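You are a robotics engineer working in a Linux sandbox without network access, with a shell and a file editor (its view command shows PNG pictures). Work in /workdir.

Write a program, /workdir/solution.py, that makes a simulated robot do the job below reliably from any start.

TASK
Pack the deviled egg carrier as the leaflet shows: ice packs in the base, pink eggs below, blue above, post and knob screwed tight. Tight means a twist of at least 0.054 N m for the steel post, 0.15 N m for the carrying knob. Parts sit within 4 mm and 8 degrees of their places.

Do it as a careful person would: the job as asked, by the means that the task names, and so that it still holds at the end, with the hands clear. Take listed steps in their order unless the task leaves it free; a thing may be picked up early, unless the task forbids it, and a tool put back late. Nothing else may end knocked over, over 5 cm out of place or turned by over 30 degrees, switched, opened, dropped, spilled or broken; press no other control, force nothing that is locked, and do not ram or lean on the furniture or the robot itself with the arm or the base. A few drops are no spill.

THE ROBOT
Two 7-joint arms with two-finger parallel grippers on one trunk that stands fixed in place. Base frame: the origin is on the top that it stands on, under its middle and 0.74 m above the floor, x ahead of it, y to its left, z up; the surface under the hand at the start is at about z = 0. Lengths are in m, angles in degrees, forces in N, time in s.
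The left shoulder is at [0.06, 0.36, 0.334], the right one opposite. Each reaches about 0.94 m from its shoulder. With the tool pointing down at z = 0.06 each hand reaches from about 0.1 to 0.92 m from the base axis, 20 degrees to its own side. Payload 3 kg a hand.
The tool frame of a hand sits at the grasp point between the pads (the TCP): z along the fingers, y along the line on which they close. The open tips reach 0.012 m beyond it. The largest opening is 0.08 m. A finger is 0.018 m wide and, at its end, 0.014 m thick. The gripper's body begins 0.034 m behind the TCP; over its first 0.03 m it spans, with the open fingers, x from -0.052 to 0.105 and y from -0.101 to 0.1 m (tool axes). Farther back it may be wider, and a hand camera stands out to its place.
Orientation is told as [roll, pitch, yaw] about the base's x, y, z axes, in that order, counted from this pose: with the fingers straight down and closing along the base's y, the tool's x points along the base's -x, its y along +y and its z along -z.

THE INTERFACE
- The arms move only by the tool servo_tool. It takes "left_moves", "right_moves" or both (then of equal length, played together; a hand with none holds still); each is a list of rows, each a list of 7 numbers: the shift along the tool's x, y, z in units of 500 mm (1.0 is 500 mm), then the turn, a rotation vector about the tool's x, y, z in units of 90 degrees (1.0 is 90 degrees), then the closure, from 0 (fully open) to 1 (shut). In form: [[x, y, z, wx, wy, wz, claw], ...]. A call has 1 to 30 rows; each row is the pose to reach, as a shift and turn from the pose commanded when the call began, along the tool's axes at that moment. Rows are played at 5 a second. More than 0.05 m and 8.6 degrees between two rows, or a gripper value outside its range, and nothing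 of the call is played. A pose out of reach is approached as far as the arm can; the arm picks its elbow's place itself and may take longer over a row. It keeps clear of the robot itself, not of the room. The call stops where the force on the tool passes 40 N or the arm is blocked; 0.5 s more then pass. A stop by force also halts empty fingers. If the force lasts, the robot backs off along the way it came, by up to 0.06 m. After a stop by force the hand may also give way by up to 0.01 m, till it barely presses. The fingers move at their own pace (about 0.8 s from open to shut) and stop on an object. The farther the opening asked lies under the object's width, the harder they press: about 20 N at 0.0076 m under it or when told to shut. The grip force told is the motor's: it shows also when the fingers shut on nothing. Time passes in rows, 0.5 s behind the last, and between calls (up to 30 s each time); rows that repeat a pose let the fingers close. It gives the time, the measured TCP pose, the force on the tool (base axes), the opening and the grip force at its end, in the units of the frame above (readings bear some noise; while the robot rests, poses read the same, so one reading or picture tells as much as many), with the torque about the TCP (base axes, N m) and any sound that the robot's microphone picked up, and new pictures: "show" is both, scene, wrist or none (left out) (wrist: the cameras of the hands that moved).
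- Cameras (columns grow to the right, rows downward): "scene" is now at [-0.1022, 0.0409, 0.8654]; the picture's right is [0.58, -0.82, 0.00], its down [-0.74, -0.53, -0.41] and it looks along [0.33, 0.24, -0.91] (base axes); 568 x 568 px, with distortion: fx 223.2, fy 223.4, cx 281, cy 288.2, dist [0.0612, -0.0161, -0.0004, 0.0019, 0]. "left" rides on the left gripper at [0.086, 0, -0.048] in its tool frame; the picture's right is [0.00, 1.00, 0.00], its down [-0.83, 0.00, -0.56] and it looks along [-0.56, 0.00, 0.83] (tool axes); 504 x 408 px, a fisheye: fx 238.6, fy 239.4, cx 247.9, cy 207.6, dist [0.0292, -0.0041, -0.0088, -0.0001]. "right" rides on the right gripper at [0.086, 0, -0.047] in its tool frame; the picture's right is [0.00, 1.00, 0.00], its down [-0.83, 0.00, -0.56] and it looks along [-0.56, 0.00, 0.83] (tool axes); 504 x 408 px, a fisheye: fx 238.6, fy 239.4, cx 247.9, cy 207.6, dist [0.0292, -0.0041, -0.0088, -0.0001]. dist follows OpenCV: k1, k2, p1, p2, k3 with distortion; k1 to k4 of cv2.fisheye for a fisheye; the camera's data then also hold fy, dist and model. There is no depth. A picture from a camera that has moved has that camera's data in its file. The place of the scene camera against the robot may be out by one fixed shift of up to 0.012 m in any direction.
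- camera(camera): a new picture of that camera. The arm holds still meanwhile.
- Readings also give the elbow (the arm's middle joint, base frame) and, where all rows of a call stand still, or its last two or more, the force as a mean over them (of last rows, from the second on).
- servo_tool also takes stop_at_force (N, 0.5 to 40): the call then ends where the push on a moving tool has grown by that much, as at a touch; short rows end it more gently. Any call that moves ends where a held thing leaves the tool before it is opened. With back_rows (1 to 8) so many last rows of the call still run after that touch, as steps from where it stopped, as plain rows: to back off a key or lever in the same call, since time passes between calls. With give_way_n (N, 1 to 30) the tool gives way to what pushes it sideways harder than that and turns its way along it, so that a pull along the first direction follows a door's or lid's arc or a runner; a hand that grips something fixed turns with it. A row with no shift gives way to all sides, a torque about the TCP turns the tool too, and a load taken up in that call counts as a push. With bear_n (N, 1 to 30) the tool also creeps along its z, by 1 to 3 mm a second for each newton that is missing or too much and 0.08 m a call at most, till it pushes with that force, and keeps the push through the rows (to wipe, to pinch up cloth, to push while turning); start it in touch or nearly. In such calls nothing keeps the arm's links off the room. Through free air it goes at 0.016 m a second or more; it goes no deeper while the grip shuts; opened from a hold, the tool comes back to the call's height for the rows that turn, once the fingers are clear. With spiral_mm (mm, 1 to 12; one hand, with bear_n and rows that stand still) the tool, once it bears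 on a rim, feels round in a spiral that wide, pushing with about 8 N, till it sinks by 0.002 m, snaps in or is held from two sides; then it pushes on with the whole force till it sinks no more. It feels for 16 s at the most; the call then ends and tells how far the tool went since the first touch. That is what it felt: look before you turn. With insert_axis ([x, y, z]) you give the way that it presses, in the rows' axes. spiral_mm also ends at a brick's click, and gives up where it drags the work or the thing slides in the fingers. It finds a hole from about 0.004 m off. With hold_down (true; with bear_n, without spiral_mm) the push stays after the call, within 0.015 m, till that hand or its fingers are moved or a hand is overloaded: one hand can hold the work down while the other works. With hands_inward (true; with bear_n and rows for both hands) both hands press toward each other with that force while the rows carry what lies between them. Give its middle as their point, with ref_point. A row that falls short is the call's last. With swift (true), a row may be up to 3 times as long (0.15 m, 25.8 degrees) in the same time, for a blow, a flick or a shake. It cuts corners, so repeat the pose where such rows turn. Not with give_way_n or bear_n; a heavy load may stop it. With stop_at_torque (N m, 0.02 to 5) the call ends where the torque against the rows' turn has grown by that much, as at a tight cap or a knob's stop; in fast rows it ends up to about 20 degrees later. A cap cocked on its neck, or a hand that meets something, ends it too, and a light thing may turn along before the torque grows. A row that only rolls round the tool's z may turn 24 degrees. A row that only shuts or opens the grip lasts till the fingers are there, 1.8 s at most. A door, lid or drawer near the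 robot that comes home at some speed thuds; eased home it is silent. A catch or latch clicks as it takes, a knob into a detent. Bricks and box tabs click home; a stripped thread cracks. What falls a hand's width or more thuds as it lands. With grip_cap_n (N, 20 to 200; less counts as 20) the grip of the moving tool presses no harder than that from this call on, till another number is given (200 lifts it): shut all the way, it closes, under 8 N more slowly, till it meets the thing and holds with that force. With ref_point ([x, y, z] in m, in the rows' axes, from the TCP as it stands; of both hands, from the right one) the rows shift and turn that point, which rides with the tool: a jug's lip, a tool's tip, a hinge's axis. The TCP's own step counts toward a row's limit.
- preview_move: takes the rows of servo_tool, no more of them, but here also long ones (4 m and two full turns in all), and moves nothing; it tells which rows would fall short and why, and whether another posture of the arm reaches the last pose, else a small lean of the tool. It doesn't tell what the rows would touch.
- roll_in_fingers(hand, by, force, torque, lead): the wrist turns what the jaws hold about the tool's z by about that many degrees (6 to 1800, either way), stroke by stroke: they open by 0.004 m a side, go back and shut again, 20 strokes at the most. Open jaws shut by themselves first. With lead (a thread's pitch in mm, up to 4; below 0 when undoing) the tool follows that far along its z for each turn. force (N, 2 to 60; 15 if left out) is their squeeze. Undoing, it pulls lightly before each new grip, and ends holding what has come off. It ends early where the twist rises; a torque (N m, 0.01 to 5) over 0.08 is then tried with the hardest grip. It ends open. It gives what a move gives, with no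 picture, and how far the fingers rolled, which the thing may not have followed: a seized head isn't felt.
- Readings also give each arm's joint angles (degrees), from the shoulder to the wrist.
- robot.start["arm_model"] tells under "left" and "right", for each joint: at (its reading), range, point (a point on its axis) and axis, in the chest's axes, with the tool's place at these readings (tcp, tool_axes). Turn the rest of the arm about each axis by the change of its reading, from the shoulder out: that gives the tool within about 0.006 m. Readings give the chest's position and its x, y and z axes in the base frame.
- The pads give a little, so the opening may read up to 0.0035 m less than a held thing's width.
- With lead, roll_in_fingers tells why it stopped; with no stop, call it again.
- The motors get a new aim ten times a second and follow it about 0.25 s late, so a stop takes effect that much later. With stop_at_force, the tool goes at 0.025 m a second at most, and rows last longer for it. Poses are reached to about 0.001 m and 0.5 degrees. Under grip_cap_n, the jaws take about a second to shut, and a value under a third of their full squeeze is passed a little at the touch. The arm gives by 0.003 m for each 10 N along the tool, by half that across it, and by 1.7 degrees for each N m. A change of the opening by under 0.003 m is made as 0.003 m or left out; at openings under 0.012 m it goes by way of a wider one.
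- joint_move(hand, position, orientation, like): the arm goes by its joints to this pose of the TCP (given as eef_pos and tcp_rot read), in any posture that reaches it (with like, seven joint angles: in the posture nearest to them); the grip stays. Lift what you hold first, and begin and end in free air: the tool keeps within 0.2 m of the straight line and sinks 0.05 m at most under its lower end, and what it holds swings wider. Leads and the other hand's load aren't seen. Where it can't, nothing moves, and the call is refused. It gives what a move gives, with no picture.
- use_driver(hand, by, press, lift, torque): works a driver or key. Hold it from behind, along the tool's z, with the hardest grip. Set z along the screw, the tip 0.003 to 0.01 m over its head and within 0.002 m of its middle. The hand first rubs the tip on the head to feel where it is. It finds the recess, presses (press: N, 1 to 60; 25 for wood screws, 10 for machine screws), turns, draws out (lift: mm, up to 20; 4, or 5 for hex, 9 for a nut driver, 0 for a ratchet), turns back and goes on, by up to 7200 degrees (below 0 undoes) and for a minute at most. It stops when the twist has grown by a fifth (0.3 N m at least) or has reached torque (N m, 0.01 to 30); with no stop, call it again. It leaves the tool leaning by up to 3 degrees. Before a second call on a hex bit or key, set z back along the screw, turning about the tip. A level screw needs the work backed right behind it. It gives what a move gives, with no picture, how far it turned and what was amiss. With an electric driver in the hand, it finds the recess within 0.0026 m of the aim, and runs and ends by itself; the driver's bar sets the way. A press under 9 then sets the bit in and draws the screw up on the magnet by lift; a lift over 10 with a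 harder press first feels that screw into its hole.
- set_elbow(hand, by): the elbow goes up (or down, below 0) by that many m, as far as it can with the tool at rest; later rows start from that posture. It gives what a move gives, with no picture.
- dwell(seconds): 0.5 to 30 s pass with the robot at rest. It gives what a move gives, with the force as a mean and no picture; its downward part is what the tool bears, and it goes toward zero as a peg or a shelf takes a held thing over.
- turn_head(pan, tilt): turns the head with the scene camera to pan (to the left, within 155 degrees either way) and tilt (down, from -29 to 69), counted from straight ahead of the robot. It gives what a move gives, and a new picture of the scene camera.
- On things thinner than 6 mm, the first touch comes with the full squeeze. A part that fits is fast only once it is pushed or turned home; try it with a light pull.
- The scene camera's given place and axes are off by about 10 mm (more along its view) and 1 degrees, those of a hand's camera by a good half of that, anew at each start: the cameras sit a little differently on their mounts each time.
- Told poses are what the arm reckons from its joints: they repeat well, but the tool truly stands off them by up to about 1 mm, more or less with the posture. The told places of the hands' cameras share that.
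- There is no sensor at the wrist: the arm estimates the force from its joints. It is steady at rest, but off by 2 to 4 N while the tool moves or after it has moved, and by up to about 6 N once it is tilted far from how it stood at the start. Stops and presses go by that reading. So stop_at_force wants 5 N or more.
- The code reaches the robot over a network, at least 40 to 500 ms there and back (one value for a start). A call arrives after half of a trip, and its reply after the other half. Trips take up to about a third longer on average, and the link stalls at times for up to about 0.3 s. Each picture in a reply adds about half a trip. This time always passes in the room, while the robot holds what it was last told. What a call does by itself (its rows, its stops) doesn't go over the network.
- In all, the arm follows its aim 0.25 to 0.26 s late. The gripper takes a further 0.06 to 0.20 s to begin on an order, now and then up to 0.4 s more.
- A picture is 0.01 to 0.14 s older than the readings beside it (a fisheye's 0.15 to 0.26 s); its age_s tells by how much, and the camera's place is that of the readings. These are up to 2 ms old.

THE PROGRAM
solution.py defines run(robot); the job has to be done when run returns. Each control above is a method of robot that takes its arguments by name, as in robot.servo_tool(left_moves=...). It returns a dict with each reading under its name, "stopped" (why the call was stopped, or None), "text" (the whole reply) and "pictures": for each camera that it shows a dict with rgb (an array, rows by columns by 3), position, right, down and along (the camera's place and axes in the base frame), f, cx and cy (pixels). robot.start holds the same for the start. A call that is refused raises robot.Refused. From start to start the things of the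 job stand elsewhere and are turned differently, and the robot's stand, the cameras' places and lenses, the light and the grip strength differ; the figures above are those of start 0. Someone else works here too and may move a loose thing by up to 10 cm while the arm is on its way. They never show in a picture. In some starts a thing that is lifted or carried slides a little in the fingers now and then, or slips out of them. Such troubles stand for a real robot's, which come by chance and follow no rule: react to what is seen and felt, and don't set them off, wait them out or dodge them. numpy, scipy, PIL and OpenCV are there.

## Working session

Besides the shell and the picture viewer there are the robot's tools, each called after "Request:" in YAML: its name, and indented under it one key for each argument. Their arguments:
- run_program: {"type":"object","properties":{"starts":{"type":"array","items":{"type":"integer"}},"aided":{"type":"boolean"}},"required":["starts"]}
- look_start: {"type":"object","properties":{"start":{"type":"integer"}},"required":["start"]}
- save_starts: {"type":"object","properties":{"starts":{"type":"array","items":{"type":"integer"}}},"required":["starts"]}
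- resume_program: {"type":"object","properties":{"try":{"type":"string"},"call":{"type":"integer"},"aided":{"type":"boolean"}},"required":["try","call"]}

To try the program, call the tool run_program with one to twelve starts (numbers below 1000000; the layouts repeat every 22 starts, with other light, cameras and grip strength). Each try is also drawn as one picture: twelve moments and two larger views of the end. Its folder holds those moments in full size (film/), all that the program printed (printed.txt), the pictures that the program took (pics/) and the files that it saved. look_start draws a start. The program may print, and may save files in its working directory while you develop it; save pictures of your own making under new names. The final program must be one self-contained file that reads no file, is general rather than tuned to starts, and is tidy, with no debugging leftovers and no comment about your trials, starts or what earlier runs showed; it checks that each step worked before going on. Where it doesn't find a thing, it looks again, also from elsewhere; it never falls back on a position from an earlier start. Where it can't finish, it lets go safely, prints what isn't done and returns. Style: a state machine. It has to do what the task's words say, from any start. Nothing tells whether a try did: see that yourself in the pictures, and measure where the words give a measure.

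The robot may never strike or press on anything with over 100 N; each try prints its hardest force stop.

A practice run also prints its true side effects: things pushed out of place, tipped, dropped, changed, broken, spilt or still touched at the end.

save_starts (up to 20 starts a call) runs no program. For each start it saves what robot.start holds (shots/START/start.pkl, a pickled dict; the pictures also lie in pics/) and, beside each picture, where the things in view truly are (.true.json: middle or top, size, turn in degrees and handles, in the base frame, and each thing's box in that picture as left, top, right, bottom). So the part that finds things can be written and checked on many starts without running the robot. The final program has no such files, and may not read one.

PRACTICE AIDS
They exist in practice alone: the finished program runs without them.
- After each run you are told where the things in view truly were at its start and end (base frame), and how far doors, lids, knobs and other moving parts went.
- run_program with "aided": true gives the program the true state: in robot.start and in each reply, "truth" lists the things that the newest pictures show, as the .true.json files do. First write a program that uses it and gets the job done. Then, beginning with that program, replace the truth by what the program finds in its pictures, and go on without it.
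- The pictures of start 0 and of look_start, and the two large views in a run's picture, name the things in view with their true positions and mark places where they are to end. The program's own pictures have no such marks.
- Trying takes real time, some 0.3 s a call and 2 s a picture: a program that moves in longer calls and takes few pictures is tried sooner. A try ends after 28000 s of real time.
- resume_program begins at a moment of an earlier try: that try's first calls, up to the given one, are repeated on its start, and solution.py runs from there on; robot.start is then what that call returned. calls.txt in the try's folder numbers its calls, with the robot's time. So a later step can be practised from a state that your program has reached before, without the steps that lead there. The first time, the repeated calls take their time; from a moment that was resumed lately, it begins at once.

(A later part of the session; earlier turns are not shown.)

```bash
cd /workdir; cat src/d_parts.py src/e_find.py src/f_rig.py
```

```text
# ---------------------------------------------------------------------------------------------------------------------
# The things on the table. Each has its origin in the middle of its underside, with x along its length.
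# ---------------------------------------------------------------------------------------------------------------------

def slab(half_x, half_y, corner, *heights):
    """The corner points of a rounded rectangle, at each of some heights."""
    turns = np.radians([quarter + part for quarter in range(0, 360, 90) for part in np.linspace(.1, 89.9, 7)])
    ring = np.column_stack([np.cos(turns), np.sin(turns)])
    ring = ring * corner + np.sign(ring) * (half_x - corner, half_y - corner)
    return np.vstack([np.column_stack([ring, np.full(len(ring), height)]) for height in heights])


def drum(radius, *heights):
    return slab(radius, radius, radius, *heights)


@dataclass(frozen=True, eq=False)
class Kind:
    name: str
    tiers: tuple     # what it fills, as boxes: half length, half width, top, corner radius
    outlines: tuple  # how it looks, as convex pieces: points, look, roughness
    mark: tuple      # how it shows from above: height, half length, half width, corner radius, band width, look
    turns: int = 2   # how often it is the same in a full turn; 0 if it is round


def egg_kind(colour, look):
    white = [drum(share, height) * (.027, .0205, 1) for share, height in ((.45, 0), (.75, .006), (.97, .013), (1, .017))]
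    yolk = [drum(1, .018, .022) * (.0145, .0125, 1), drum(.008, .029)]
    return Kind(f'{colour} egg', ((.027, .0205, .018, .02), (.014, .013, .031, .013)),
                ((np.vstack(white), look, 0), (np.vstack(yolk), 'yolk wood', .0015)),
                (.021, .024, .024, .024, .011, colour))


BASE = Kind('base', ((.075, .067, .034, .005),),
            ((np.vstack([slab(.0737, .0659, .0055, 0), slab(.0747, .0666, .0055, .034)]), 'cool', 0),),
            (.017, .075, .067, .005, .03, 'teal blue'))
PACK = Kind('ice pack', ((.057, .015, .02, .004),),
            ((np.vstack([slab(.0528, .0108, .001, 0), slab(.0566, .0146, .0047, .004, .0185),
                         slab(.0551, .0131, .003, .02)]), 'navy blue', 0),), (.012, .057, .016, .004, .02, 'navy'))
TRAY = Kind('tray', ((.071, .063, .009, .005), (.011, .011, .042, .011)),
            ((slab(.0706, .0626, .0047, 0, .004), 'white', 0), (drum(.0065, .0425), 'dark', 0)),
            (.003, .071, .063, .005, .03, 'white'))
PINK, BLUE = egg_kind('pink', 'pink'), egg_kind('blue', 'blue teal')
POST = Kind('post', ((.006, .006, .123, .006),), ((drum(.006, .008, .109), 'dark', 0),), (), 0)
COVER = Kind('cover', ((.079, .071, .093, .004), (.017, .017, .107, .017)),
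             ((drum(.0168, .0925, .1075), 'teal blue', 0), (slab(.0777, .0698, .0046, 0, .092), 'white', .0008)),
             (.1, .018, .018, .018, .02, 'teal'))
KNOB = Kind('knob', ((.019, .019, .033, .019),),
            ((np.vstack([drum(.0183, .019, .03), drum(.0163, .033)]), 'teal blue', .0008),),
            (.025, .02, .02, .02, .02, 'teal'), 0)
BLOCK = Kind('block', ((.025, .025, .034, .001),), ((slab(.025, .025, .001, .034), 'pale', 0),),
             (.034, .025, .025, .001, .017, 'pale'), 4)
BOARD = Kind('board', ((.135, .075, .01, .012),), ((slab(.135, .075, .012, .01), 'pale', .001),),
             (.01, .135, .075, .012, .03, 'pale'))
EGGS = (PINK, BLUE)


def boxes_of(kind, frame):
    """The boxes that a thing fills, grown by as much as its tilt needs."""
    lean = np.sin(np.radians(tilt_of(frame))) if frame[2, 2] > 0 else 1.
    return [box(shifted(frame, frame[:3, 2] * top / 2), half_x + lean * top / 2, half_y + lean * top / 2,
                frame[2, 3] + top * frame[2, 2].clip(0) + lean * half_y, corner)
            for half_x, half_y, top, corner in kind.tiers]


# ---------------------------------------------------------------------------------------------------------------------
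# Finding things in pictures
# ---------------------------------------------------------------------------------------------------------------------

CELL = .003
EDGE_WEIGHT = .5
BARE = .55
STAND_WIDTH = .42
STAND_SLOPE = 1.4
CLUTTER_HEIGHT = .08

# How far a pose may be off: metres along the thing's x, y, z and radians about them.
FLAT = np.array([.02, .02, .0005, 1e-4, 1e-4, .5])
FREE = np.array([.02, .02, .01, .3, .3, .5])
# An egg lies flat, or leans to either side on an edge.
EGG_LEANS = [pose(z=.016, roll=roll) @ pose(z=-.016) for roll in (0, 30, -30)]


def outline(view, points, count=64):
    """Points spread round the outline of a convex piece as a view sees it, and the outward direction in the picture."""
    ways = points - view.place
    axes = np.linalg.svd(ways.mean(0)[None])[2]
    seen = ways @ axes.T
    flat = seen[:, 1:] / np.abs(seen[:, :1]).clip(1e-3)
    ring = cv2.convexHull(np.float32(flat * 1000), returnPoints=False)[:, 0]
    corners = points[np.append(ring, ring[0])]
    unit = (corners - view.place) / np.linalg.norm(corners - view.place, axis=1, keepdims=True)
    run = np.append(0, np.cumsum(np.linalg.norm(np.diff(unit, axis=0), axis=1))) * view.focal[0]
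    stops = np.linspace(0, run[-1], int(np.clip(run[-1] / 3, 10, count)), endpoint=False)
    behind, here, ahead = (np.column_stack([np.interp(stops + by, run[:-1], column, period=run[-1])
                                            for column in corners[:-1].T]) for by in (-1, 0, 1))
    along = view.project(ahead) - view.project(behind)
    outward = along[:, ::-1] * (1, -1) / np.linalg.norm(along, axis=1, keepdims=True).clip(1e-9)
    return here, outward * np.sign((outward * (view.project(here) - view.project(points.mean(0)))).sum())


def edges(view, image, points, outward, reach):
    """Across each outline point, the offset in pixels at which a look ends (NaN if nowhere), and if it is in view."""
    offsets = np.arange(-reach - 3, reach + 3.1, .5)
    pixels = view.project(points)[:, None] + offsets[:, None] * outward[:, None]
    values, seen = view.sample(image, None, pixels)
    seen = seen[:, np.abs(offsets) < 3.1].all(1)
    drop = np.minimum(values[:, :-12], values[:, 3:-9]) - np.maximum(values[:, 9:-3], values[:, 12:])
    slope = values[:, 5:-7] - values[:, 7:-5]
    best = np.argmax((drop.clip(None, .8) + .5 * slope.clip(0, 1)) * np.exp(-.5 * (offsets[6:-6] / reach) ** 2), axis=1)
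    rows = np.arange(len(points))
    colours = view.sample(view.rgb, None, pixels)[0].astype(float)
    change = np.linalg.norm(colours[:, 2:] - colours[:, :-2], axis=-1)
    window = best[:, None] + np.arange(1, 10)
    weights = change[rows[:, None], window] ** 3 + 1e-9
    found = (offsets[window + 1] * weights).sum(1) / weights.sum(1)
    return np.where(seen & (drop[rows, best] > .3), found, np.nan), seen


def nudged(frame, by):
    step = np.eye(4)
    step[:3, :3], step[:3, 3] = cv2.Rodrigues(by[3:])[0], by[:3]
    return frame @ step


def marks_of(pieces, frame, views, reach, hidden=None):
    """The edges that lie near a thing's outlines, view by view; and how many outline points are in view."""
    marks, in_view = [], 0
    for view, (corners, look, roughness) in itertools.product(views, pieces):
        points, outward = outline(view, carried(frame, corners))
        offsets, seen = edges(view, view.likeness(look), points, outward, reach)
        if hidden is not None:
            seen &= ~hidden(view, points)
        used = seen & ~np.isnan(offsets)
        in_view += int(seen.sum())
        slack = np.hypot(1, roughness * view.focal[0] / np.linalg.norm(points.mean(0) - view.place))
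        aims, outward = ((view.project(points) * outward).sum(1) + offsets) / slack, outward / slack
        marks.append((view, carried(np.linalg.inv(frame), points[used]), outward[used], aims[used]))
    return marks, in_view


def misses(marks, frame):
    """By how many pixels a thing's outlines miss those edges if it has a given pose."""
    return np.concatenate([(view.project(carried(frame, own)) * outward).sum(1) - aims
                           for view, own, outward, aims in marks] + [[]])


def fit(pieces, guess, views, doubt, reaches=(8, 5, 3, 2), hidden=None):
    """Moves a guessed pose till its outlines lie on the edges in the pictures.

    Gives the pose, the share of the outline in view that agrees with it, and how many outline points were in view.
    """
    by = np.zeros(6)
    for reach in reaches:
        marks, in_view = marks_of(pieces, nudged(guess, by), views, reach, hidden)
        miss = misses(marks, nudged(guess, by))
        slopes = np.column_stack([(misses(marks, nudged(guess, by + step)) - miss) / 1e-5 for step in np.eye(6) * 1e-5])
        step = np.zeros(6)
        for tolerance in np.geomspace(reach, reach / 4, 5):
            weighted = slopes.T / (1 + ((miss + slopes @ step) / tolerance) ** 2) ** 2 / 4
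            step = -np.linalg.solve(weighted @ slopes + np.diag(doubt ** -2), weighted @ miss + by / doubt ** 2)
        by = by + step
    frame = nudged(guess, by)
    return frame, float((np.abs(misses(marks, frame)) < 1.2).sum() / max(in_view, 1)), in_view


def shared_details(views):
    """For details that two views show: the numbers of both views, and the sight lines in their cameras' axes."""
    sift = cv2.SIFT_create(nfeatures=1200, contrastThreshold=.012, enable_precise_upscale=True)
    details, pairs = [], []
    for view in views:
        grey = cv2.normalize(view.tint[..., 2].clip(2.5, None), None, 0, 255, cv2.NORM_MINMAX, cv2.CV_8U)
        points, codes = sift.detectAndCompute(grey, cv2.erode(view.clear, np.ones((7, 7))))
        details.append((view.sight(cv2.KeyPoint_convert(points)), codes, np.array([point.size for point in points])))
    for a, b in itertools.combinations(range(len(views)), 2):
        for best, second in cv2.BFMatcher().knnMatch(details[a][1], details[b][1], k=2):
            if best.distance < .75 * second.distance and details[a][2][best.queryIdx] < 9:
                pairs.append((a, b, *details[a][0][best.queryIdx], *details[b][0][best.trainIdx]))
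    return np.array(pairs).reshape(-1, 8)


def calibrate(views, pairs, things=()):
    """Finds how the hand cameras truly sit: so that the sight lines to shared details meet.

    That leaves their height open. It is settled by things that stand on the table, whose places are refined as well.
    """
    cameras = list({view.camera: None for view in views})
    a, b = pairs[:, :2].T.astype(int)

    def unpacked(values):
        fixes, slips = values[:6 * len(cameras)].reshape(-1, 6), values[6 * len(cameras):].reshape(-1, 3)
        for view in views:
            view.camera.fix = fixes[cameras.index(view.camera)]
            view.aim()
        return [level(thing.frame, 0.) @ pose(x, y, 0, 1000 * turn) for thing, (x, y, turn) in zip(things, slips)]

    def all_misses(values):
        frames = unpacked(values)
        places, axes = np.array([view.place for view in views]), np.array([view.axes for view in views])
        first, second = np.einsum('nij,nj->ni', axes[a], pairs[:, 2:5]), np.einsum('nij,nj->ni', axes[b], pairs[:, 5:])
        span = places[b] - places[a]
        scale = np.sqrt((np.cross(first, span) ** 2 + np.cross(second, span) ** 2).sum(1) + 1e-12)
        return np.concatenate([(np.cross(first, second) * span).sum(1) / scale * views[0].focal[0], values * 10]
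                              + [EDGE_WEIGHT * misses(each, frame) for each, frame in zip(marks, frames)])

    values = np.concatenate([camera.fix for camera in cameras] + [np.zeros(3 * len(things))])
    for tolerance in (1, .5, .3) if things else (4, 2, 1, .5, .3):
        marks = [marks_of(thing.kind.outlines[:1], frame, views_of(views, frame, 12), 1.5 + 2 * tolerance)[0]
                 for thing, frame in zip(things, unpacked(values))]
        values = least_squares(all_misses, values, loss='cauchy', f_scale=tolerance, x_scale=.01, ftol=1e-4).x
    for thing, frame in zip(things, unpacked(values)):
        thing.frame = frame


def views_of(views, frame, count=6):
    """The nearest views that have a place in clear sight."""
    point = frame[None, :3, 3] + (0, 0, .01)
    views = [view for view in views if view.sample(view.clear, point)[1][0]]
    return sorted(views, key=lambda view: np.linalg.norm(view.place - point))[:count]


def from_above(views, look, xs, ys, height):
    """How like a look each cell of a level plane is, as a mean over the views; and whether any view sees it."""
    grid = table_grid(xs, ys, height)
    total, weight = np.zeros((2, len(xs), len(ys)), np.float32)
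    for view in views:
        values, seen = view.sample(view.likeness(look), grid)
        if look == 'pale':
            on_wood = seen * view.sample(view.likeness('wood yolk'), grid)[0]
            usual = cv2.blur(values * on_wood, (99, 99)) / (cv2.blur(on_wood, (99, 99)) + 1e-6)
            values = ((values - usual) * on_wood).clip(-.5, 1.2)
        nearness = seen * ((view.place[2] - height) / ((grid - view.place) ** 2).sum(-1)) ** 2
        total += values * nearness
        weight += nearness
    return total / (weight + 1e-9), weight > 0


def candidates(kind, views, xs, ys, count, floor=0.):
    """The likeliest poses of a kind of thing that lies at some height, by how well its mark fits the views from above."""
    height, half_x, half_y, corner, band, look = kind.mark
    image, seen = from_above(views, look, xs, ys, floor + height)
    span = np.arange(-(size := int((np.hypot(half_x, half_y) + .02) / CELL)), size + 1) * CELL
    yaws = np.arange(0, 360 / kind.turns, 10 if half_x > .03 else 22.5) if kind.turns and corner < half_x else [0.]
    scores = []
    for yaw in yaws:
        rim = plan_distance(table_grid(span, span), np.array(box(pose(yaw=yaw), half_x, half_y, 0, corner)))[0]
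        inside, around = (rim < 0) & (rim > -band), (rim > .003) & (rim < .016)
        scores.append(cv2.filter2D(image, -1, inside / inside.sum() - around / around.sum()))
    best, score = np.argmax(scores, 0), np.max(scores, 0) * seen
    found = []
    while len(found) < count and score.max() > .22:
        i, j = np.unravel_index(np.argmax(score), score.shape)
        found.append((pose(xs[i], ys[j], floor, yaws[best[i, j]]), score[i, j]))
        cv2.circle(score, (int(j), int(i)), int(max(1.6 * half_y, .03) / CELL), 0, -1)
    return found


def pin_down(kind, guess, views, doubt):
    """A thing's pose from a rough place, with its turn still open; and how well the pictures agree."""
    views = views_of(views, guess)
    if not views:
        return guess, 0.
    round_mark = kind.mark[3] == kind.mark[1]
    yaws = [0] if kind.turns != 2 or kind in (PACK, BOARD) else np.arange(0, 180, 22.5) if round_mark else (0, 90)
    best = guess, 0.
    for lean in EGG_LEANS if kind in EGGS else [SAME]:
        if best[1] < .6:
            trials = [fit(kind.outlines, guess @ pose(yaw=yaw) @ lean, views[:4], doubt, (7, 5, 3)) for yaw in yaws]
            best = max([best] + trials, key=lambda trial: trial[1])
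    return fit(kind.outlines, best[0], views, doubt, (5, 3, 2, 2))[:2]


def find(kind, views, xs, ys, count, taken):
    """Up to count things of a kind that lie on the table outside the boxes that are taken, the surest first."""
    found = []
    for guess, score in candidates(kind, views, xs, ys, count + 8):
        others = np.array(taken + [each for _, frame in found for each in boxes_of(kind, frame)])
        if plan_distance(guess[:3, 3], others)[0].min() > .004:
            frame, agreement = pin_down(kind, guess, views, FREE if kind in EGGS else FLAT)
            if agreement > .45 and apart(frame, guess) < .015:
                found.append((agreement + score, frame))
    return [frame for _, frame in sorted(found, key=lambda each: -each[0])[:count]]


def find_stands(views, walls):
    """The leaflets' sloping stands along the back wall, as wedges."""
    xs, ys = np.arange(walls[0] - .25, walls[0] - .06, CELL), np.arange(-.9, walls[1] - .01, CELL)
    wood = from_above(views, 'wood', xs, ys, 0.)[0]
    covered = np.percentile(wood[xs > walls[0] - .185], 85, axis=0) < BARE
    covered = np.concatenate([[0], cv2.medianBlur(np.uint8(covered)[None], 9)[0], [0]])
    stands = []
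    for first, last in np.flatnonzero(np.diff(covered)).reshape(-1, 2):
        if (last - first) * CELL > STAND_WIDTH / 2:
            bare = wood[xs < walls[0] - .13, max(first, last - int(STAND_WIDTH / CELL)):last] > BARE
            feet = xs[np.argmax(np.cumsum(bare - .3, 0), 0)]
            depth = walls[0] - (np.median(feet[feet > xs[0]]) if (feet > xs[0]).any() else xs[0])
            stands.append(box(pose(walls[0] - depth / 2, ys[last - 3] - STAND_WIDTH / 2), depth / 2,
                              STAND_WIDTH / 2 + .008, STAND_SLOPE * depth / 2, slope=STAND_SLOPE))
    return stands


def find_clutter(views, walls, known):
    """Tiles that cover whatever else stands on the table or is not seen. By the back wall, that may be a stand."""
    xs, ys = np.arange(.09, walls[0] - .04, .01), np.arange(-.7, walls[1] - .03, .01)
    from_known = plan_distance(table_grid(xs, ys)[:, :, None], np.array(known))[0].min(-1)
    filled = (from_above(views, 'wood', xs, ys, 0.)[0] < BARE) & (from_known > .015)
    filled = cv2.morphologyEx(np.uint8(filled), cv2.MORPH_OPEN, np.ones((3, 3)))
    tiles = filled[:len(xs) // 3 * 3, :len(ys) // 3 * 3].reshape(len(xs) // 3, 3, -1, 3).sum((1, 3))
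    tops = (STAND_SLOPE * (xs[:, None] - walls[0] + .23) * (from_known > .1)).clip(CLUTTER_HEIGHT)
    return [box(pose(xs[i], ys[j]), .022, .022, tops[i, j], .01) for i, j in np.argwhere(tiles > 1) * 3 + 1]


# ---------------------------------------------------------------------------------------------------------------------
# The robot's controls
# ---------------------------------------------------------------------------------------------------------------------

FULL_OPENING = .08
TOUCH = 7.
LIGHT_GRIP = .35
LEFT_THE_TOOL = 'left the tool'


class Trouble(Exception):
    """A step did not go as planned."""


class Setback(Trouble):
    """Trouble that leaves no doubt about where the things are."""


class Rig:
    """The robot's controls in terms of poses, and its latest readings."""

    def __init__(self, robot):
        self.robot, self.state = robot, dict(robot.start)
        self.cameras = {name: Camera() for name in HANDS + ('scene',)}
        self.asked = {hand: self.opening(hand) for hand in HANDS}
        self.mounts = {}
        for hand in HANDS:
            picture, frame = robot.start['pictures'][hand], np.eye(4)
            frame[:3] = np.array([picture[key] for key in ('right', 'down', 'along', 'position')]).T
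            self.mounts[hand] = np.linalg.inv(self.tool(hand)) @ frame

    def call(self, name, **arguments):
        try:
            reply = getattr(self.robot, name)(**arguments)
        except self.robot.Refused as refusal:
            raise Setback(f'{name} was refused: {refusal}') from refusal
        self.state.update(reply)
        return reply

    def tool(self, hand):
        roll, pitch, yaw = self.state[hand + '_tcp_rot']
        return pose(*self.state[hand + '_eef_pos'], yaw, pitch, roll) @ DOWN

    def joints(self, hand):
        return np.array(self.state[hand + '_joint angles'], float)

    def opening(self, hand):
        return float(self.state[hand + '_gripper_width'])

    def grip_force(self, hand):
        return float(self.state[hand + '_grip_force'])

    def pinching(self, hand):
        """Whether the fingers press on something. A light grip shows only in some of the readings."""
        for _ in range(6):
            if self.grip_force(hand) >= LIGHT_GRIP:
                return self.opening(hand) > .005
            self.call('dwell', seconds=.5)
        return False

    def move(self, hand, name, arguments):
        """Makes a move, and takes it up again if a light grip was mistaken for a lost one. Tells why it was stopped."""
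        for _ in range(5):
            stopped = self.call(name, **arguments())['stopped']
            if not (stopped and LEFT_THE_TOOL in stopped and self.pinching(hand)):
                break
        return stopped

    def view_of(self, name, picture):
        parts = [TRUNK_BALLS]
        for hand in HANDS:
            if hand == name:
                parts += [arm_balls(hand, link_frames(hand, self.joints(hand)), (0, 1, 2, 3)),
                          placed_balls(self.tool(hand), finger_balls(self.opening(hand))) - (0, 0, 0, .005)]
            else:
                parts.append(whole_arm(hand, self.joints(hand)))
        return View(picture, self.cameras[name], np.vstack(parts) + (0, 0, 0, .008))

    def look(self, name):
        return self.view_of(name, self.call('camera', camera=name)['pictures'][name])

    def aim(self, hand, target, heading, lean, distance):
        """The tool pose at which the hand's camera looks at a point."""
        tool = pose(yaw=heading) @ DOWN @ pose(pitch=lean)
        return shifted(tool, target - (tool @ self.mounts[hand] @ (0, 0, distance, 1))[:3])

    def swing(self, hand, goal, splits=3):
        """Goes straight in joint space, in pieces so short that the arm has no cause to seek a way of its own."""
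        start = self.joints(hand)
        track = tool_at(hand, np.linspace(start, goal, 13))[:, :3, 3]
        bow = np.linalg.norm(track - np.linspace(track[0], track[-1], 13), axis=1).max()
        if not splits or (bow < .12 and track[:, 2].min() > track[[0, -1], 2].min() - .03):
            tool = tool_at(hand, goal) @ DOWN
            angles = Rotation.from_matrix(tool[:3, :3]).as_euler('xyz', True)
            try:
                stopped = self.move(hand, 'joint_move', lambda: dict(
                    hand=hand, position=tool[:3, 3].tolist(), orientation=angles.tolist(), like=goal.tolist()))
            except Setback:
                if not splits:
                    raise
            else:
                if stopped:
                    raise Trouble(f'the {hand} arm was stopped on its way: {stopped}')
                return
        self.swing(hand, (start + goal) / 2, splits - 1)
        self.swing(hand, goal, splits - 1)

    def glide(self, hand, tool):
        """Goes a short way through free air, if it can in the posture that the arm has."""
        joints = nearest_posture(hand, tool, self.joints(hand), 45)
        if joints is not None:
            with contextlib.suppress(Setback):
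                return self.swing(hand, joints, splits=0)
        self.slide(hand, [tool], stop_at_force=2 * TOUCH)

    def rows(self, hand, goals, step):
        start = last = self.tool(hand)
        rows = []
        for goal, length in zip(goals, np.broadcast_to(step, len(goals))):
            count = int(max(np.linalg.norm((goal - last)[:3, 3]) / length, turn_between(last, goal) / 7)) + 1
            for move in np.linalg.inv(start) @ between(last, goal, np.arange(1, count + 1) / count):
                turn = Rotation.from_matrix(move[:3, :3]).as_rotvec()
                rows.append([*(move[:3, 3] / .5).tolist(), *(turn * 2 / np.pi).tolist(),
                             1 - self.asked[hand] / FULL_OPENING])
            last = goal
        return rows

    def slide(self, hand, goals, step=.015, **options):
        """Moves the tool straight from pose to pose, in rows of some length. Tells why it was stopped, if it was."""
        return self.move(hand, 'servo_tool', lambda: {hand + '_moves': self.rows(hand, goals, step), **options})

    def set_opening(self, hand, opening, **options):
        self.asked[hand] = float(np.clip(opening, 0, FULL_OPENING))
        self.call('servo_tool', **{hand + '_moves': self.rows(hand, [self.tool(hand)], 1.)}, **options)
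```

```bash
cd /workdir; cat src/g_table.py; sed -n 1,200p src/h_plan.py
```

```text
# ---------------------------------------------------------------------------------------------------------------------
# What is known about the table
# ---------------------------------------------------------------------------------------------------------------------

STOCK = {BASE: 1, TRAY: 2, COVER: 1, PACK: 2, KNOB: 1, BOARD: 1, PINK: 4, BLUE: 4, BLOCK: 1}
PARTS = (PACK, TRAY, PINK, BLUE, COVER, KNOB)
POST_IN_BLOCK = pose(z=.004)
RAISED = .003


@dataclass(eq=False)
class Thing:
    kind: Kind
    frame: np.ndarray
    home: bool = False  # whether it is known to sit right, or to be tight


class Table:
    """The walls, the things that lie loose, and the stack: the carrier's base with all that is packed on it."""

    def __init__(self, walls):
        self.walls = walls
        self.stands, self.clutter, self.loose, self.stack = [], [], [], []

    @property
    def base(self):
        return self.stack[0]

    @property
    def top(self):
        return [thing for thing in self.stack if thing.kind in (BASE, TRAY, COVER)][-1]

    def things(self, without=()):
        return [thing for thing in self.loose + self.stack if thing not in without]

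    def lying(self, kind):
        return [thing for thing in self.loose if thing.kind is kind]

    def boxes(self, without=()):
        filled = [each for thing in self.things(without) for each in boxes_of(thing.kind, thing.frame)]
        return self.stands + self.clutter + filled

    def note(self, thing, frame, alone=False):
        """Takes note of a thing's new pose and gives the change. The stack moves as one, or from that part upward."""
        change = frame @ np.linalg.inv(thing.frame)
        for each in self.stack[self.stack.index(thing) * alone:] if thing in self.stack else [thing]:
            each.frame = change @ each.frame
        return change

    def level_at(self, frame):
        """The height of what a small thing stands on: the board or the table."""
        boards = [boxes_of(BOARD, board.frame)[0] for board in self.lying(BOARD)]
        return max([0.] + [each[6] for each in boards if plan_distance(frame[:3, 3], np.array(each))[0] < 0])


def level(frame, height=None):
    return pose(frame[0, 3], frame[1, 3], frame[2, 3] if height is None else height, yaw_of(frame))


def hidden_by(things):
    """A test of which points a view cannot see for the things in front of them."""
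    def hidden(view, points):
        lines = points[:, None] + np.linspace(0, 1, 50)[:, None] ** 1.5 * (view.place - points)[:, None]
        out = np.zeros(len(points), bool)
        for thing in things:
            own = carried(np.linalg.inv(thing.frame), lines)
            if np.linalg.norm(own, axis=-1).min() < .15:
                for half_x, half_y, top, corner in thing.kind.tiers:
                    inside = plan_distance(own, np.array([0, 0, 0, half_x, half_y, corner]))[0] < .002
                    inside &= (own[..., 2] > -.002) & (own[..., 2] < top + .002)
                    out |= inside.any(1) & ~inside[:, 0]
        return out
    return hidden


def sighted(thing, views, table, doubt=FLAT, pivot=SAME, turns=(SAME,), least=.35):
    """A thing's pose as some views show it, or None if it is not where it is thought to be, turned in one of some ways.

    The doubt and the turns are counted along the axes of a pivot, which is a pose in the thing's frame.
    """
    back, hidden = np.linalg.inv(pivot), hidden_by(table.things([thing]))
    pieces = [(carried(back, points), look, roughness) for points, look, roughness in thing.kind.outlines]
    trials = [fit(pieces, thing.frame @ pivot @ turn, views, doubt, hidden=hidden) for turn in turns]
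    frame, agreement, count = max(trials, key=lambda trial: trial[1])
    return frame @ back if agreement > least and count > 10 else None


def find_stack(views, table):
    """Finds the partly packed carrier again by its topmost broad part, where it was or nearby. Tells if it did."""
    top = table.top
    was, middle = top.frame, top.frame[:3, 3]
    xs, ys = (np.arange(each - .25, each + .25, CELL) for each in middle[:2])
    guesses = [guess @ pose(yaw=yaw) for guess, _ in candidates(top.kind, views, xs, ys, 3, middle[2])
               for yaw in (range(0, 180, 15) if top.kind is COVER else (0,))]
    best, most = was, .35
    for guess in [was] + guesses:
        table.note(top, pose(*guess[:3, 3], yaw_of(was) + wrapped(yaw_of(guess) - yaw_of(was), 180)))
        hidden = hidden_by([thing for thing in table.stack if thing is not top])
        frame, agreement, count = fit(top.kind.outlines, top.frame, views_of(views, guess), FLAT, hidden=hidden)
        if agreement > most and count > 30:
            best, most = frame, agreement + .1 * (guess is was)
    table.note(top, best)
    return best is not was


def freedom(kind):
    """The doubt for a thing that may lean. Outlines hardly tell an ice pack's roll, or any tilt of the knob."""
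    return FREE * (1, 1, 1, .1 if kind in (PACK, KNOB) else 1, .1 if kind is KNOB else 1, 1)


def find_fallen(kind, views, table, xs, ys):
    """A thing that has fallen onto others, so that it lies higher or leans; or None."""
    alike = [thing.frame for thing in table.things() if thing.kind is kind]
    taken, size = np.array(ROBOT_FEET + table.stands), np.multiply(kind.tiers[0][:3], (1, 1, .8))

    def new(frame):
        return (frame[2, 3] > -.005 and plan_distance(frame[:3, 3], taken)[0].min() > 0
                and not any((np.abs(np.linalg.inv(known) @ frame)[:3, 3] < size).all() for known in alike))

    highest = max([0.] + [thing.frame[2, 3] for thing in table.stack]) + .035
    trials = [pin_down(kind, guess, views, freedom(kind)) for floor in np.arange(0, highest, .017)
              for guess, _ in candidates(kind, views, xs, ys, len(alike) + 2, floor) if new(guess)]
    frame, agreement = max([(None, 0.)] + [trial for trial in trials if new(trial[0])], key=lambda trial: trial[1])
    return Thing(kind, frame) if agreement > (.38 if kind is PACK else .45) else None


def settled(thing, views, table):
    """A thing's pose, set flat on what it stands on unless it clearly leans or lies on something else."""
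    kind, views = thing.kind, views_of(views, thing.frame)
    if kind in EGGS:
        flat = level(thing.frame, table.level_at(thing.frame))
        return thing.frame if tilt_of(thing.frame) > 18 else fit(kind.outlines, flat, views, FLAT)[0]
    free = fit(kind.outlines, thing.frame, views, freedom(kind), (8, 6, 5, 3, 2, 2))[0]
    return free if free[2, 3] > RAISED else thing.frame


def take_stock(views, table):
    """Finds all that is not yet packed, and what else is in the way. Gives the kinds of which some are missing."""
    xs, ys = np.arange(-.05, table.walls[0], CELL), np.arange(-.55, table.walls[1], CELL)
    table.stands, table.clutter, table.loose = find_stands(views, table.walls), [], []
    missing = [BASE] if table.stack and not find_stack(views, table) else []
    post_is_loose = not any(thing.kind is POST for thing in table.stack)
    for kind, count in STOCK.items():
        count -= sum(thing.kind is kind for thing in table.stack)
        taken = ROBOT_FEET + (table.stands if kind is BOARD else table.boxes(table.lying(BOARD)))
        found = [Thing(kind, frame) for frame in find(kind, views, xs, ys, count, taken)] if count else []
        (table.stack if kind is BASE else table.loose).extend(found)
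        if kind in PARTS:
            for thing in found:
                thing.frame = settled(thing, views, table)
            while len(found) < count and (fallen := find_fallen(kind, views, table, xs, ys)):
                found.append(fallen)
                table.loose.append(fallen)
        if len(found) < count and (kind not in (BOARD, BLOCK) or post_is_loose):
            missing.append(kind)
    if post_is_loose:
        table.loose += [Thing(POST, block.frame @ POST_IN_BLOCK) for block in table.lying(BLOCK)]
    table.clutter = find_clutter(views, table.walls, ROBOT_FEET + table.boxes())
    return missing


# ---------------------------------------------------------------------------------------------------------------------
# Planning: which hand takes a thing how, and by way of which spot
# ---------------------------------------------------------------------------------------------------------------------

HOVER = .075
FINGER_TIP = .012
AWKWARD = 4.5
SMALL_PARTS = (PACK, TRAY, PINK, BLUE, KNOB)


@dataclass(frozen=True, eq=False)
class Grip:
    tool: np.ndarray  # the tool's pose in the thing's frame
    width: float
    cost: float


@dataclass(frozen=True, eq=False)
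class Handling:
    grips: list
    play: float            # how much wider than the thing the fingers open to take it
    release: float         # how much wider they open to let it go
    rise: float = .04      # the straight lift that takes it clear


def grips(height, yaws, leans, width, along=0., cost=0.):
    return [Grip(pose(along, 0, height, yaw) @ DOWN @ pose(pitch=lean), width, cost + (lean / 40) ** 2 + (lean < 0) / 2)
            for yaw in yaws for lean in leans]


def egg_grips(yaw):
    width = np.hypot(.0537 * np.sin(np.radians(yaw)), .041 * np.cos(np.radians(yaw)))
    cost = (abs(wrapped(yaw, 90)) / 20) ** 1.5 + .7 * abs(np.sin(np.radians(yaw)))
    return [grip for height, extra in ((.02, 0), (.023, .6))
            for grip in grips(height, [yaw], (0, 15, 30, 45, 55, -15), width, cost=cost + extra)]


def pack_grips(along, roll):
    """Grips beside the middle, where a finger clears the base's boss. A rolled hand keeps off a leaflet's stand."""
    rolled = pose(z=.017, roll=roll) @ pose(z=-.017)
    return [Grip(rolled @ grip.tool, grip.width, grip.cost + (roll / 12) ** 2)
            for grip in grips(.022, (0, 180), (0, 15, -15), .0293, along)]


ALL_ROUND = range(0, 360, 15)
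# The hubs of trays and cover are eight-sided: held by two flats, they cannot creep round in the fingers.
CORNERS = np.arange(0, 360, 45)
FLATS = CORNERS + 22.5
EGG_HANDLING = Handling([grip for yaw in ALL_ROUND for grip in egg_grips(yaw)], .013, .007)
HANDLING = {
    BASE: Handling(grips(.025, (80, 90, 100, 260, 270, 280), (0, 10, 20, -10), .024), .012, .011, .045),
    PACK: Handling([grip for along in (-.026, .026) for roll in (0, 10, -10, 14, -14) for grip in pack_grips(along, roll)],
                   .012, .005),
    TRAY: Handling(grips(.04, FLATS, (0, 12, 24, -12), .02) + grips(.04, CORNERS, (0, 12, 24), .0215, cost=2), .02, .012),
    PINK: EGG_HANDLING,
    BLUE: EGG_HANDLING,
    POST: Handling(grips(.099, ALL_ROUND, (0, 15, 30, 45, -15), .0113), .022, .018, .05),
    COVER: Handling(grips(.1065, FLATS, (0,), .0313) + grips(.1085, FLATS, (12, -12), .0313, cost=1)
                    + grips(.1065, CORNERS, (0,), .0338, cost=4), .02, .016),
    KNOB: Handling(grips(.025, ALL_ROUND, (0, 12, 24, -12), .0367), .018, .014),
}
# Shut fingers on an ice pack's top, best side by side along it; and the ways in which they may slide it.
ON_PACK = PACK.tiers[0][2] + FINGER_TIP
FINGERTIPS = Handling([grip for yaw in ALL_ROUND[::2]
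                       for grip in grips(ON_PACK, [yaw], (0, 20, 35), 0., cost=np.cos(np.radians(yaw)) ** 2)], 0., 0.)
DRAGS = [(pose(yaw=yaw) @ (length, 0, 0, 0))[:3] for length in (.015, .03, .045) for yaw in ALL_ROUND[::2]]


@dataclass(frozen=True, eq=False)
class Goal:
    frames: list           # poses, all as good, at which a thing may be let go
    rise: float = .04      # from how far above it is lowered
    inside: tuple = ()     # things into which the fingers reach
    square: tuple = ()     # the tool's axes that have to be square to the thing's upright


@dataclass(frozen=True, eq=False)
class Landing:
    """A tool pose at a thing, with the postures before and after: drawn back empty, and raised with the load."""
    tool: np.ndarray
    hover: np.ndarray
    raised: np.ndarray
    cost: float


@dataclass(frozen=True, eq=False)
class Plan:
    hand: str
    thing: Thing
    grip: Grip
    goal: Goal
    take: Landing
    put: Landing
    cost: float


def load_balls(kind, in_tool):
    """Small balls spread through a held thing, in the tool's frame."""
    points = []
    for half_x, half_y, top, corner in kind.tiers:
        steps = [np.linspace(-half, half, 2 * int(half / .03) + 3) for half in (half_x - .003, half_y - .003)]
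        grid = np.array(list(itertools.product(*steps, np.linspace(.004, top - .003, int(top / .04) + 2))))
        points.append(grid[plan_distance(grid, np.array([0, 0, 0, half_x, half_y, corner]))[0] < 0])
    points = carried(in_tool, np.vstack(points))
    return np.column_stack([points, np.full(len(points), .0035)])


def like_turns(kind):
    """Turns that leave a kind of thing as it was."""
    return [SAME, HALF_TURN] if kind.turns else [pose(yaw=yaw) for yaw in ALL_ROUND[::2]]


def carrier_box(frame, grown=0.):
    """The room that the carrier takes while it is packed."""
    return box(frame, .079 + grown, .071 + grown, .105, .004 + grown)


def rim_of(base):
    """The walls and the boss of the base, between which the fingers can reach for an ice pack."""
    half_x, half_y, top, _ = BASE.tiers[0]
    walls = [box(base.frame @ pose(yaw=yaw) @ pose(out - .0015), .0015, wide, top)
             for yaw, (out, wide) in zip(range(0, 360, 90), [(half_x, half_y), (half_y, half_x)] * 2)]
    return walls + [box(base.frame, .008, .008, top, .008)]


def unease(hand, places):
    """How far places on the table lie outside the ring in which an arm works well with the tool upright."""
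    reach = np.linalg.norm(np.asarray(places)[..., :2] - SHOULDER[hand][:2], axis=-1)
    return (.36 - reach).clip(0) + (reach - .68).clip(0)


def landings(space, tool, rise, estimate):
    """A few unlike ways for the arm to land at a tool pose."""
    found, options = [], space.free_postures(tool)
    least = strain(postures(space.hand, tool)).min()
    for _ in range(8):
        if not len(options) or len(found) > 2:
            break
        joints, unlike = options[0], 10
        ends = [nearest_posture(space.hand, end, joints, 45) for end in (tool @ pose(z=-HOVER), shifted(tool, (0, 0, rise)))]
        if all(end is not None for end in ends):
            gap = space.arm_gap(link_frames(space.hand, [joints, *ends])).min()
            if gap > 0:
                found.append(Landing(tool, *ends, estimate + strain([joints, *ends]).max() - least + max(0., 1 - gap / .02)))
                unlike = 60
        options = options[np.abs(options - joints).max(1) > unlike]
    return found


@dataclass(eq=False)
class Take:
    """One way to take a thing up. The arm's postures are only worked out once they are wanted."""
    space: Space
    grip: Grip
    tool: np.ndarray
    rise: float
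    estimate: float

    @cached_property
    def landings(self):
        return landings(self.space, self.tool, self.rise, self.estimate)


def first_of(plans):
    return next((plan for plan in plans if plan), None)


def easiest(takes):
    """The way to take a thing that costs least once the arm's postures are worked out, and that cost."""
    best = None, np.inf
    for take in takes:
        if take.estimate < best[1] - .2:
            best = min([best] + [(take, landing.cost) for landing in take.landings], key=lambda each: each[1])
    return best


class Planner:
    def __init__(self, table, parked):
        self.table, self.parked = table, parked
        self.shunned = []  # hands and tool poses at which something went wrong

    def space(self, hand, without=(), extra=(), **options):
        return Space(hand, self.table.walls, [*self.table.boxes(without), *extra], self.parked[OTHER[hand]], **options)

    def loaded_space(self, hand, thing, in_tool, opening):
        return self.space(hand, self.riders(thing), opening=opening, load=load_balls(thing.kind, in_tool),
                          load_up=in_tool[:3, 2])

    def riders(self, thing):
        return self.table.stack if thing in self.table.stack else [thing]

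    def estimates(self, space, tools, openings, rise):
        """For tool poses, a lower bound of the cost of landing there: infinite where hand or reach forbid it."""
        tracks = np.stack([tools @ pose(z=-back) for back in (0, .02, .045, HOVER)]
                          + [shifted(tools, (0, 0, rise * share)) for share in (.4, 1)], 1)
        shapes = np.array([hand_shape(opening) for opening in openings])[:, None]
        costs = np.full(len(tools), np.inf)
        for i in np.flatnonzero(space.tool_gap(tracks[:, :1], shapes)[:, 0] > 0):
```

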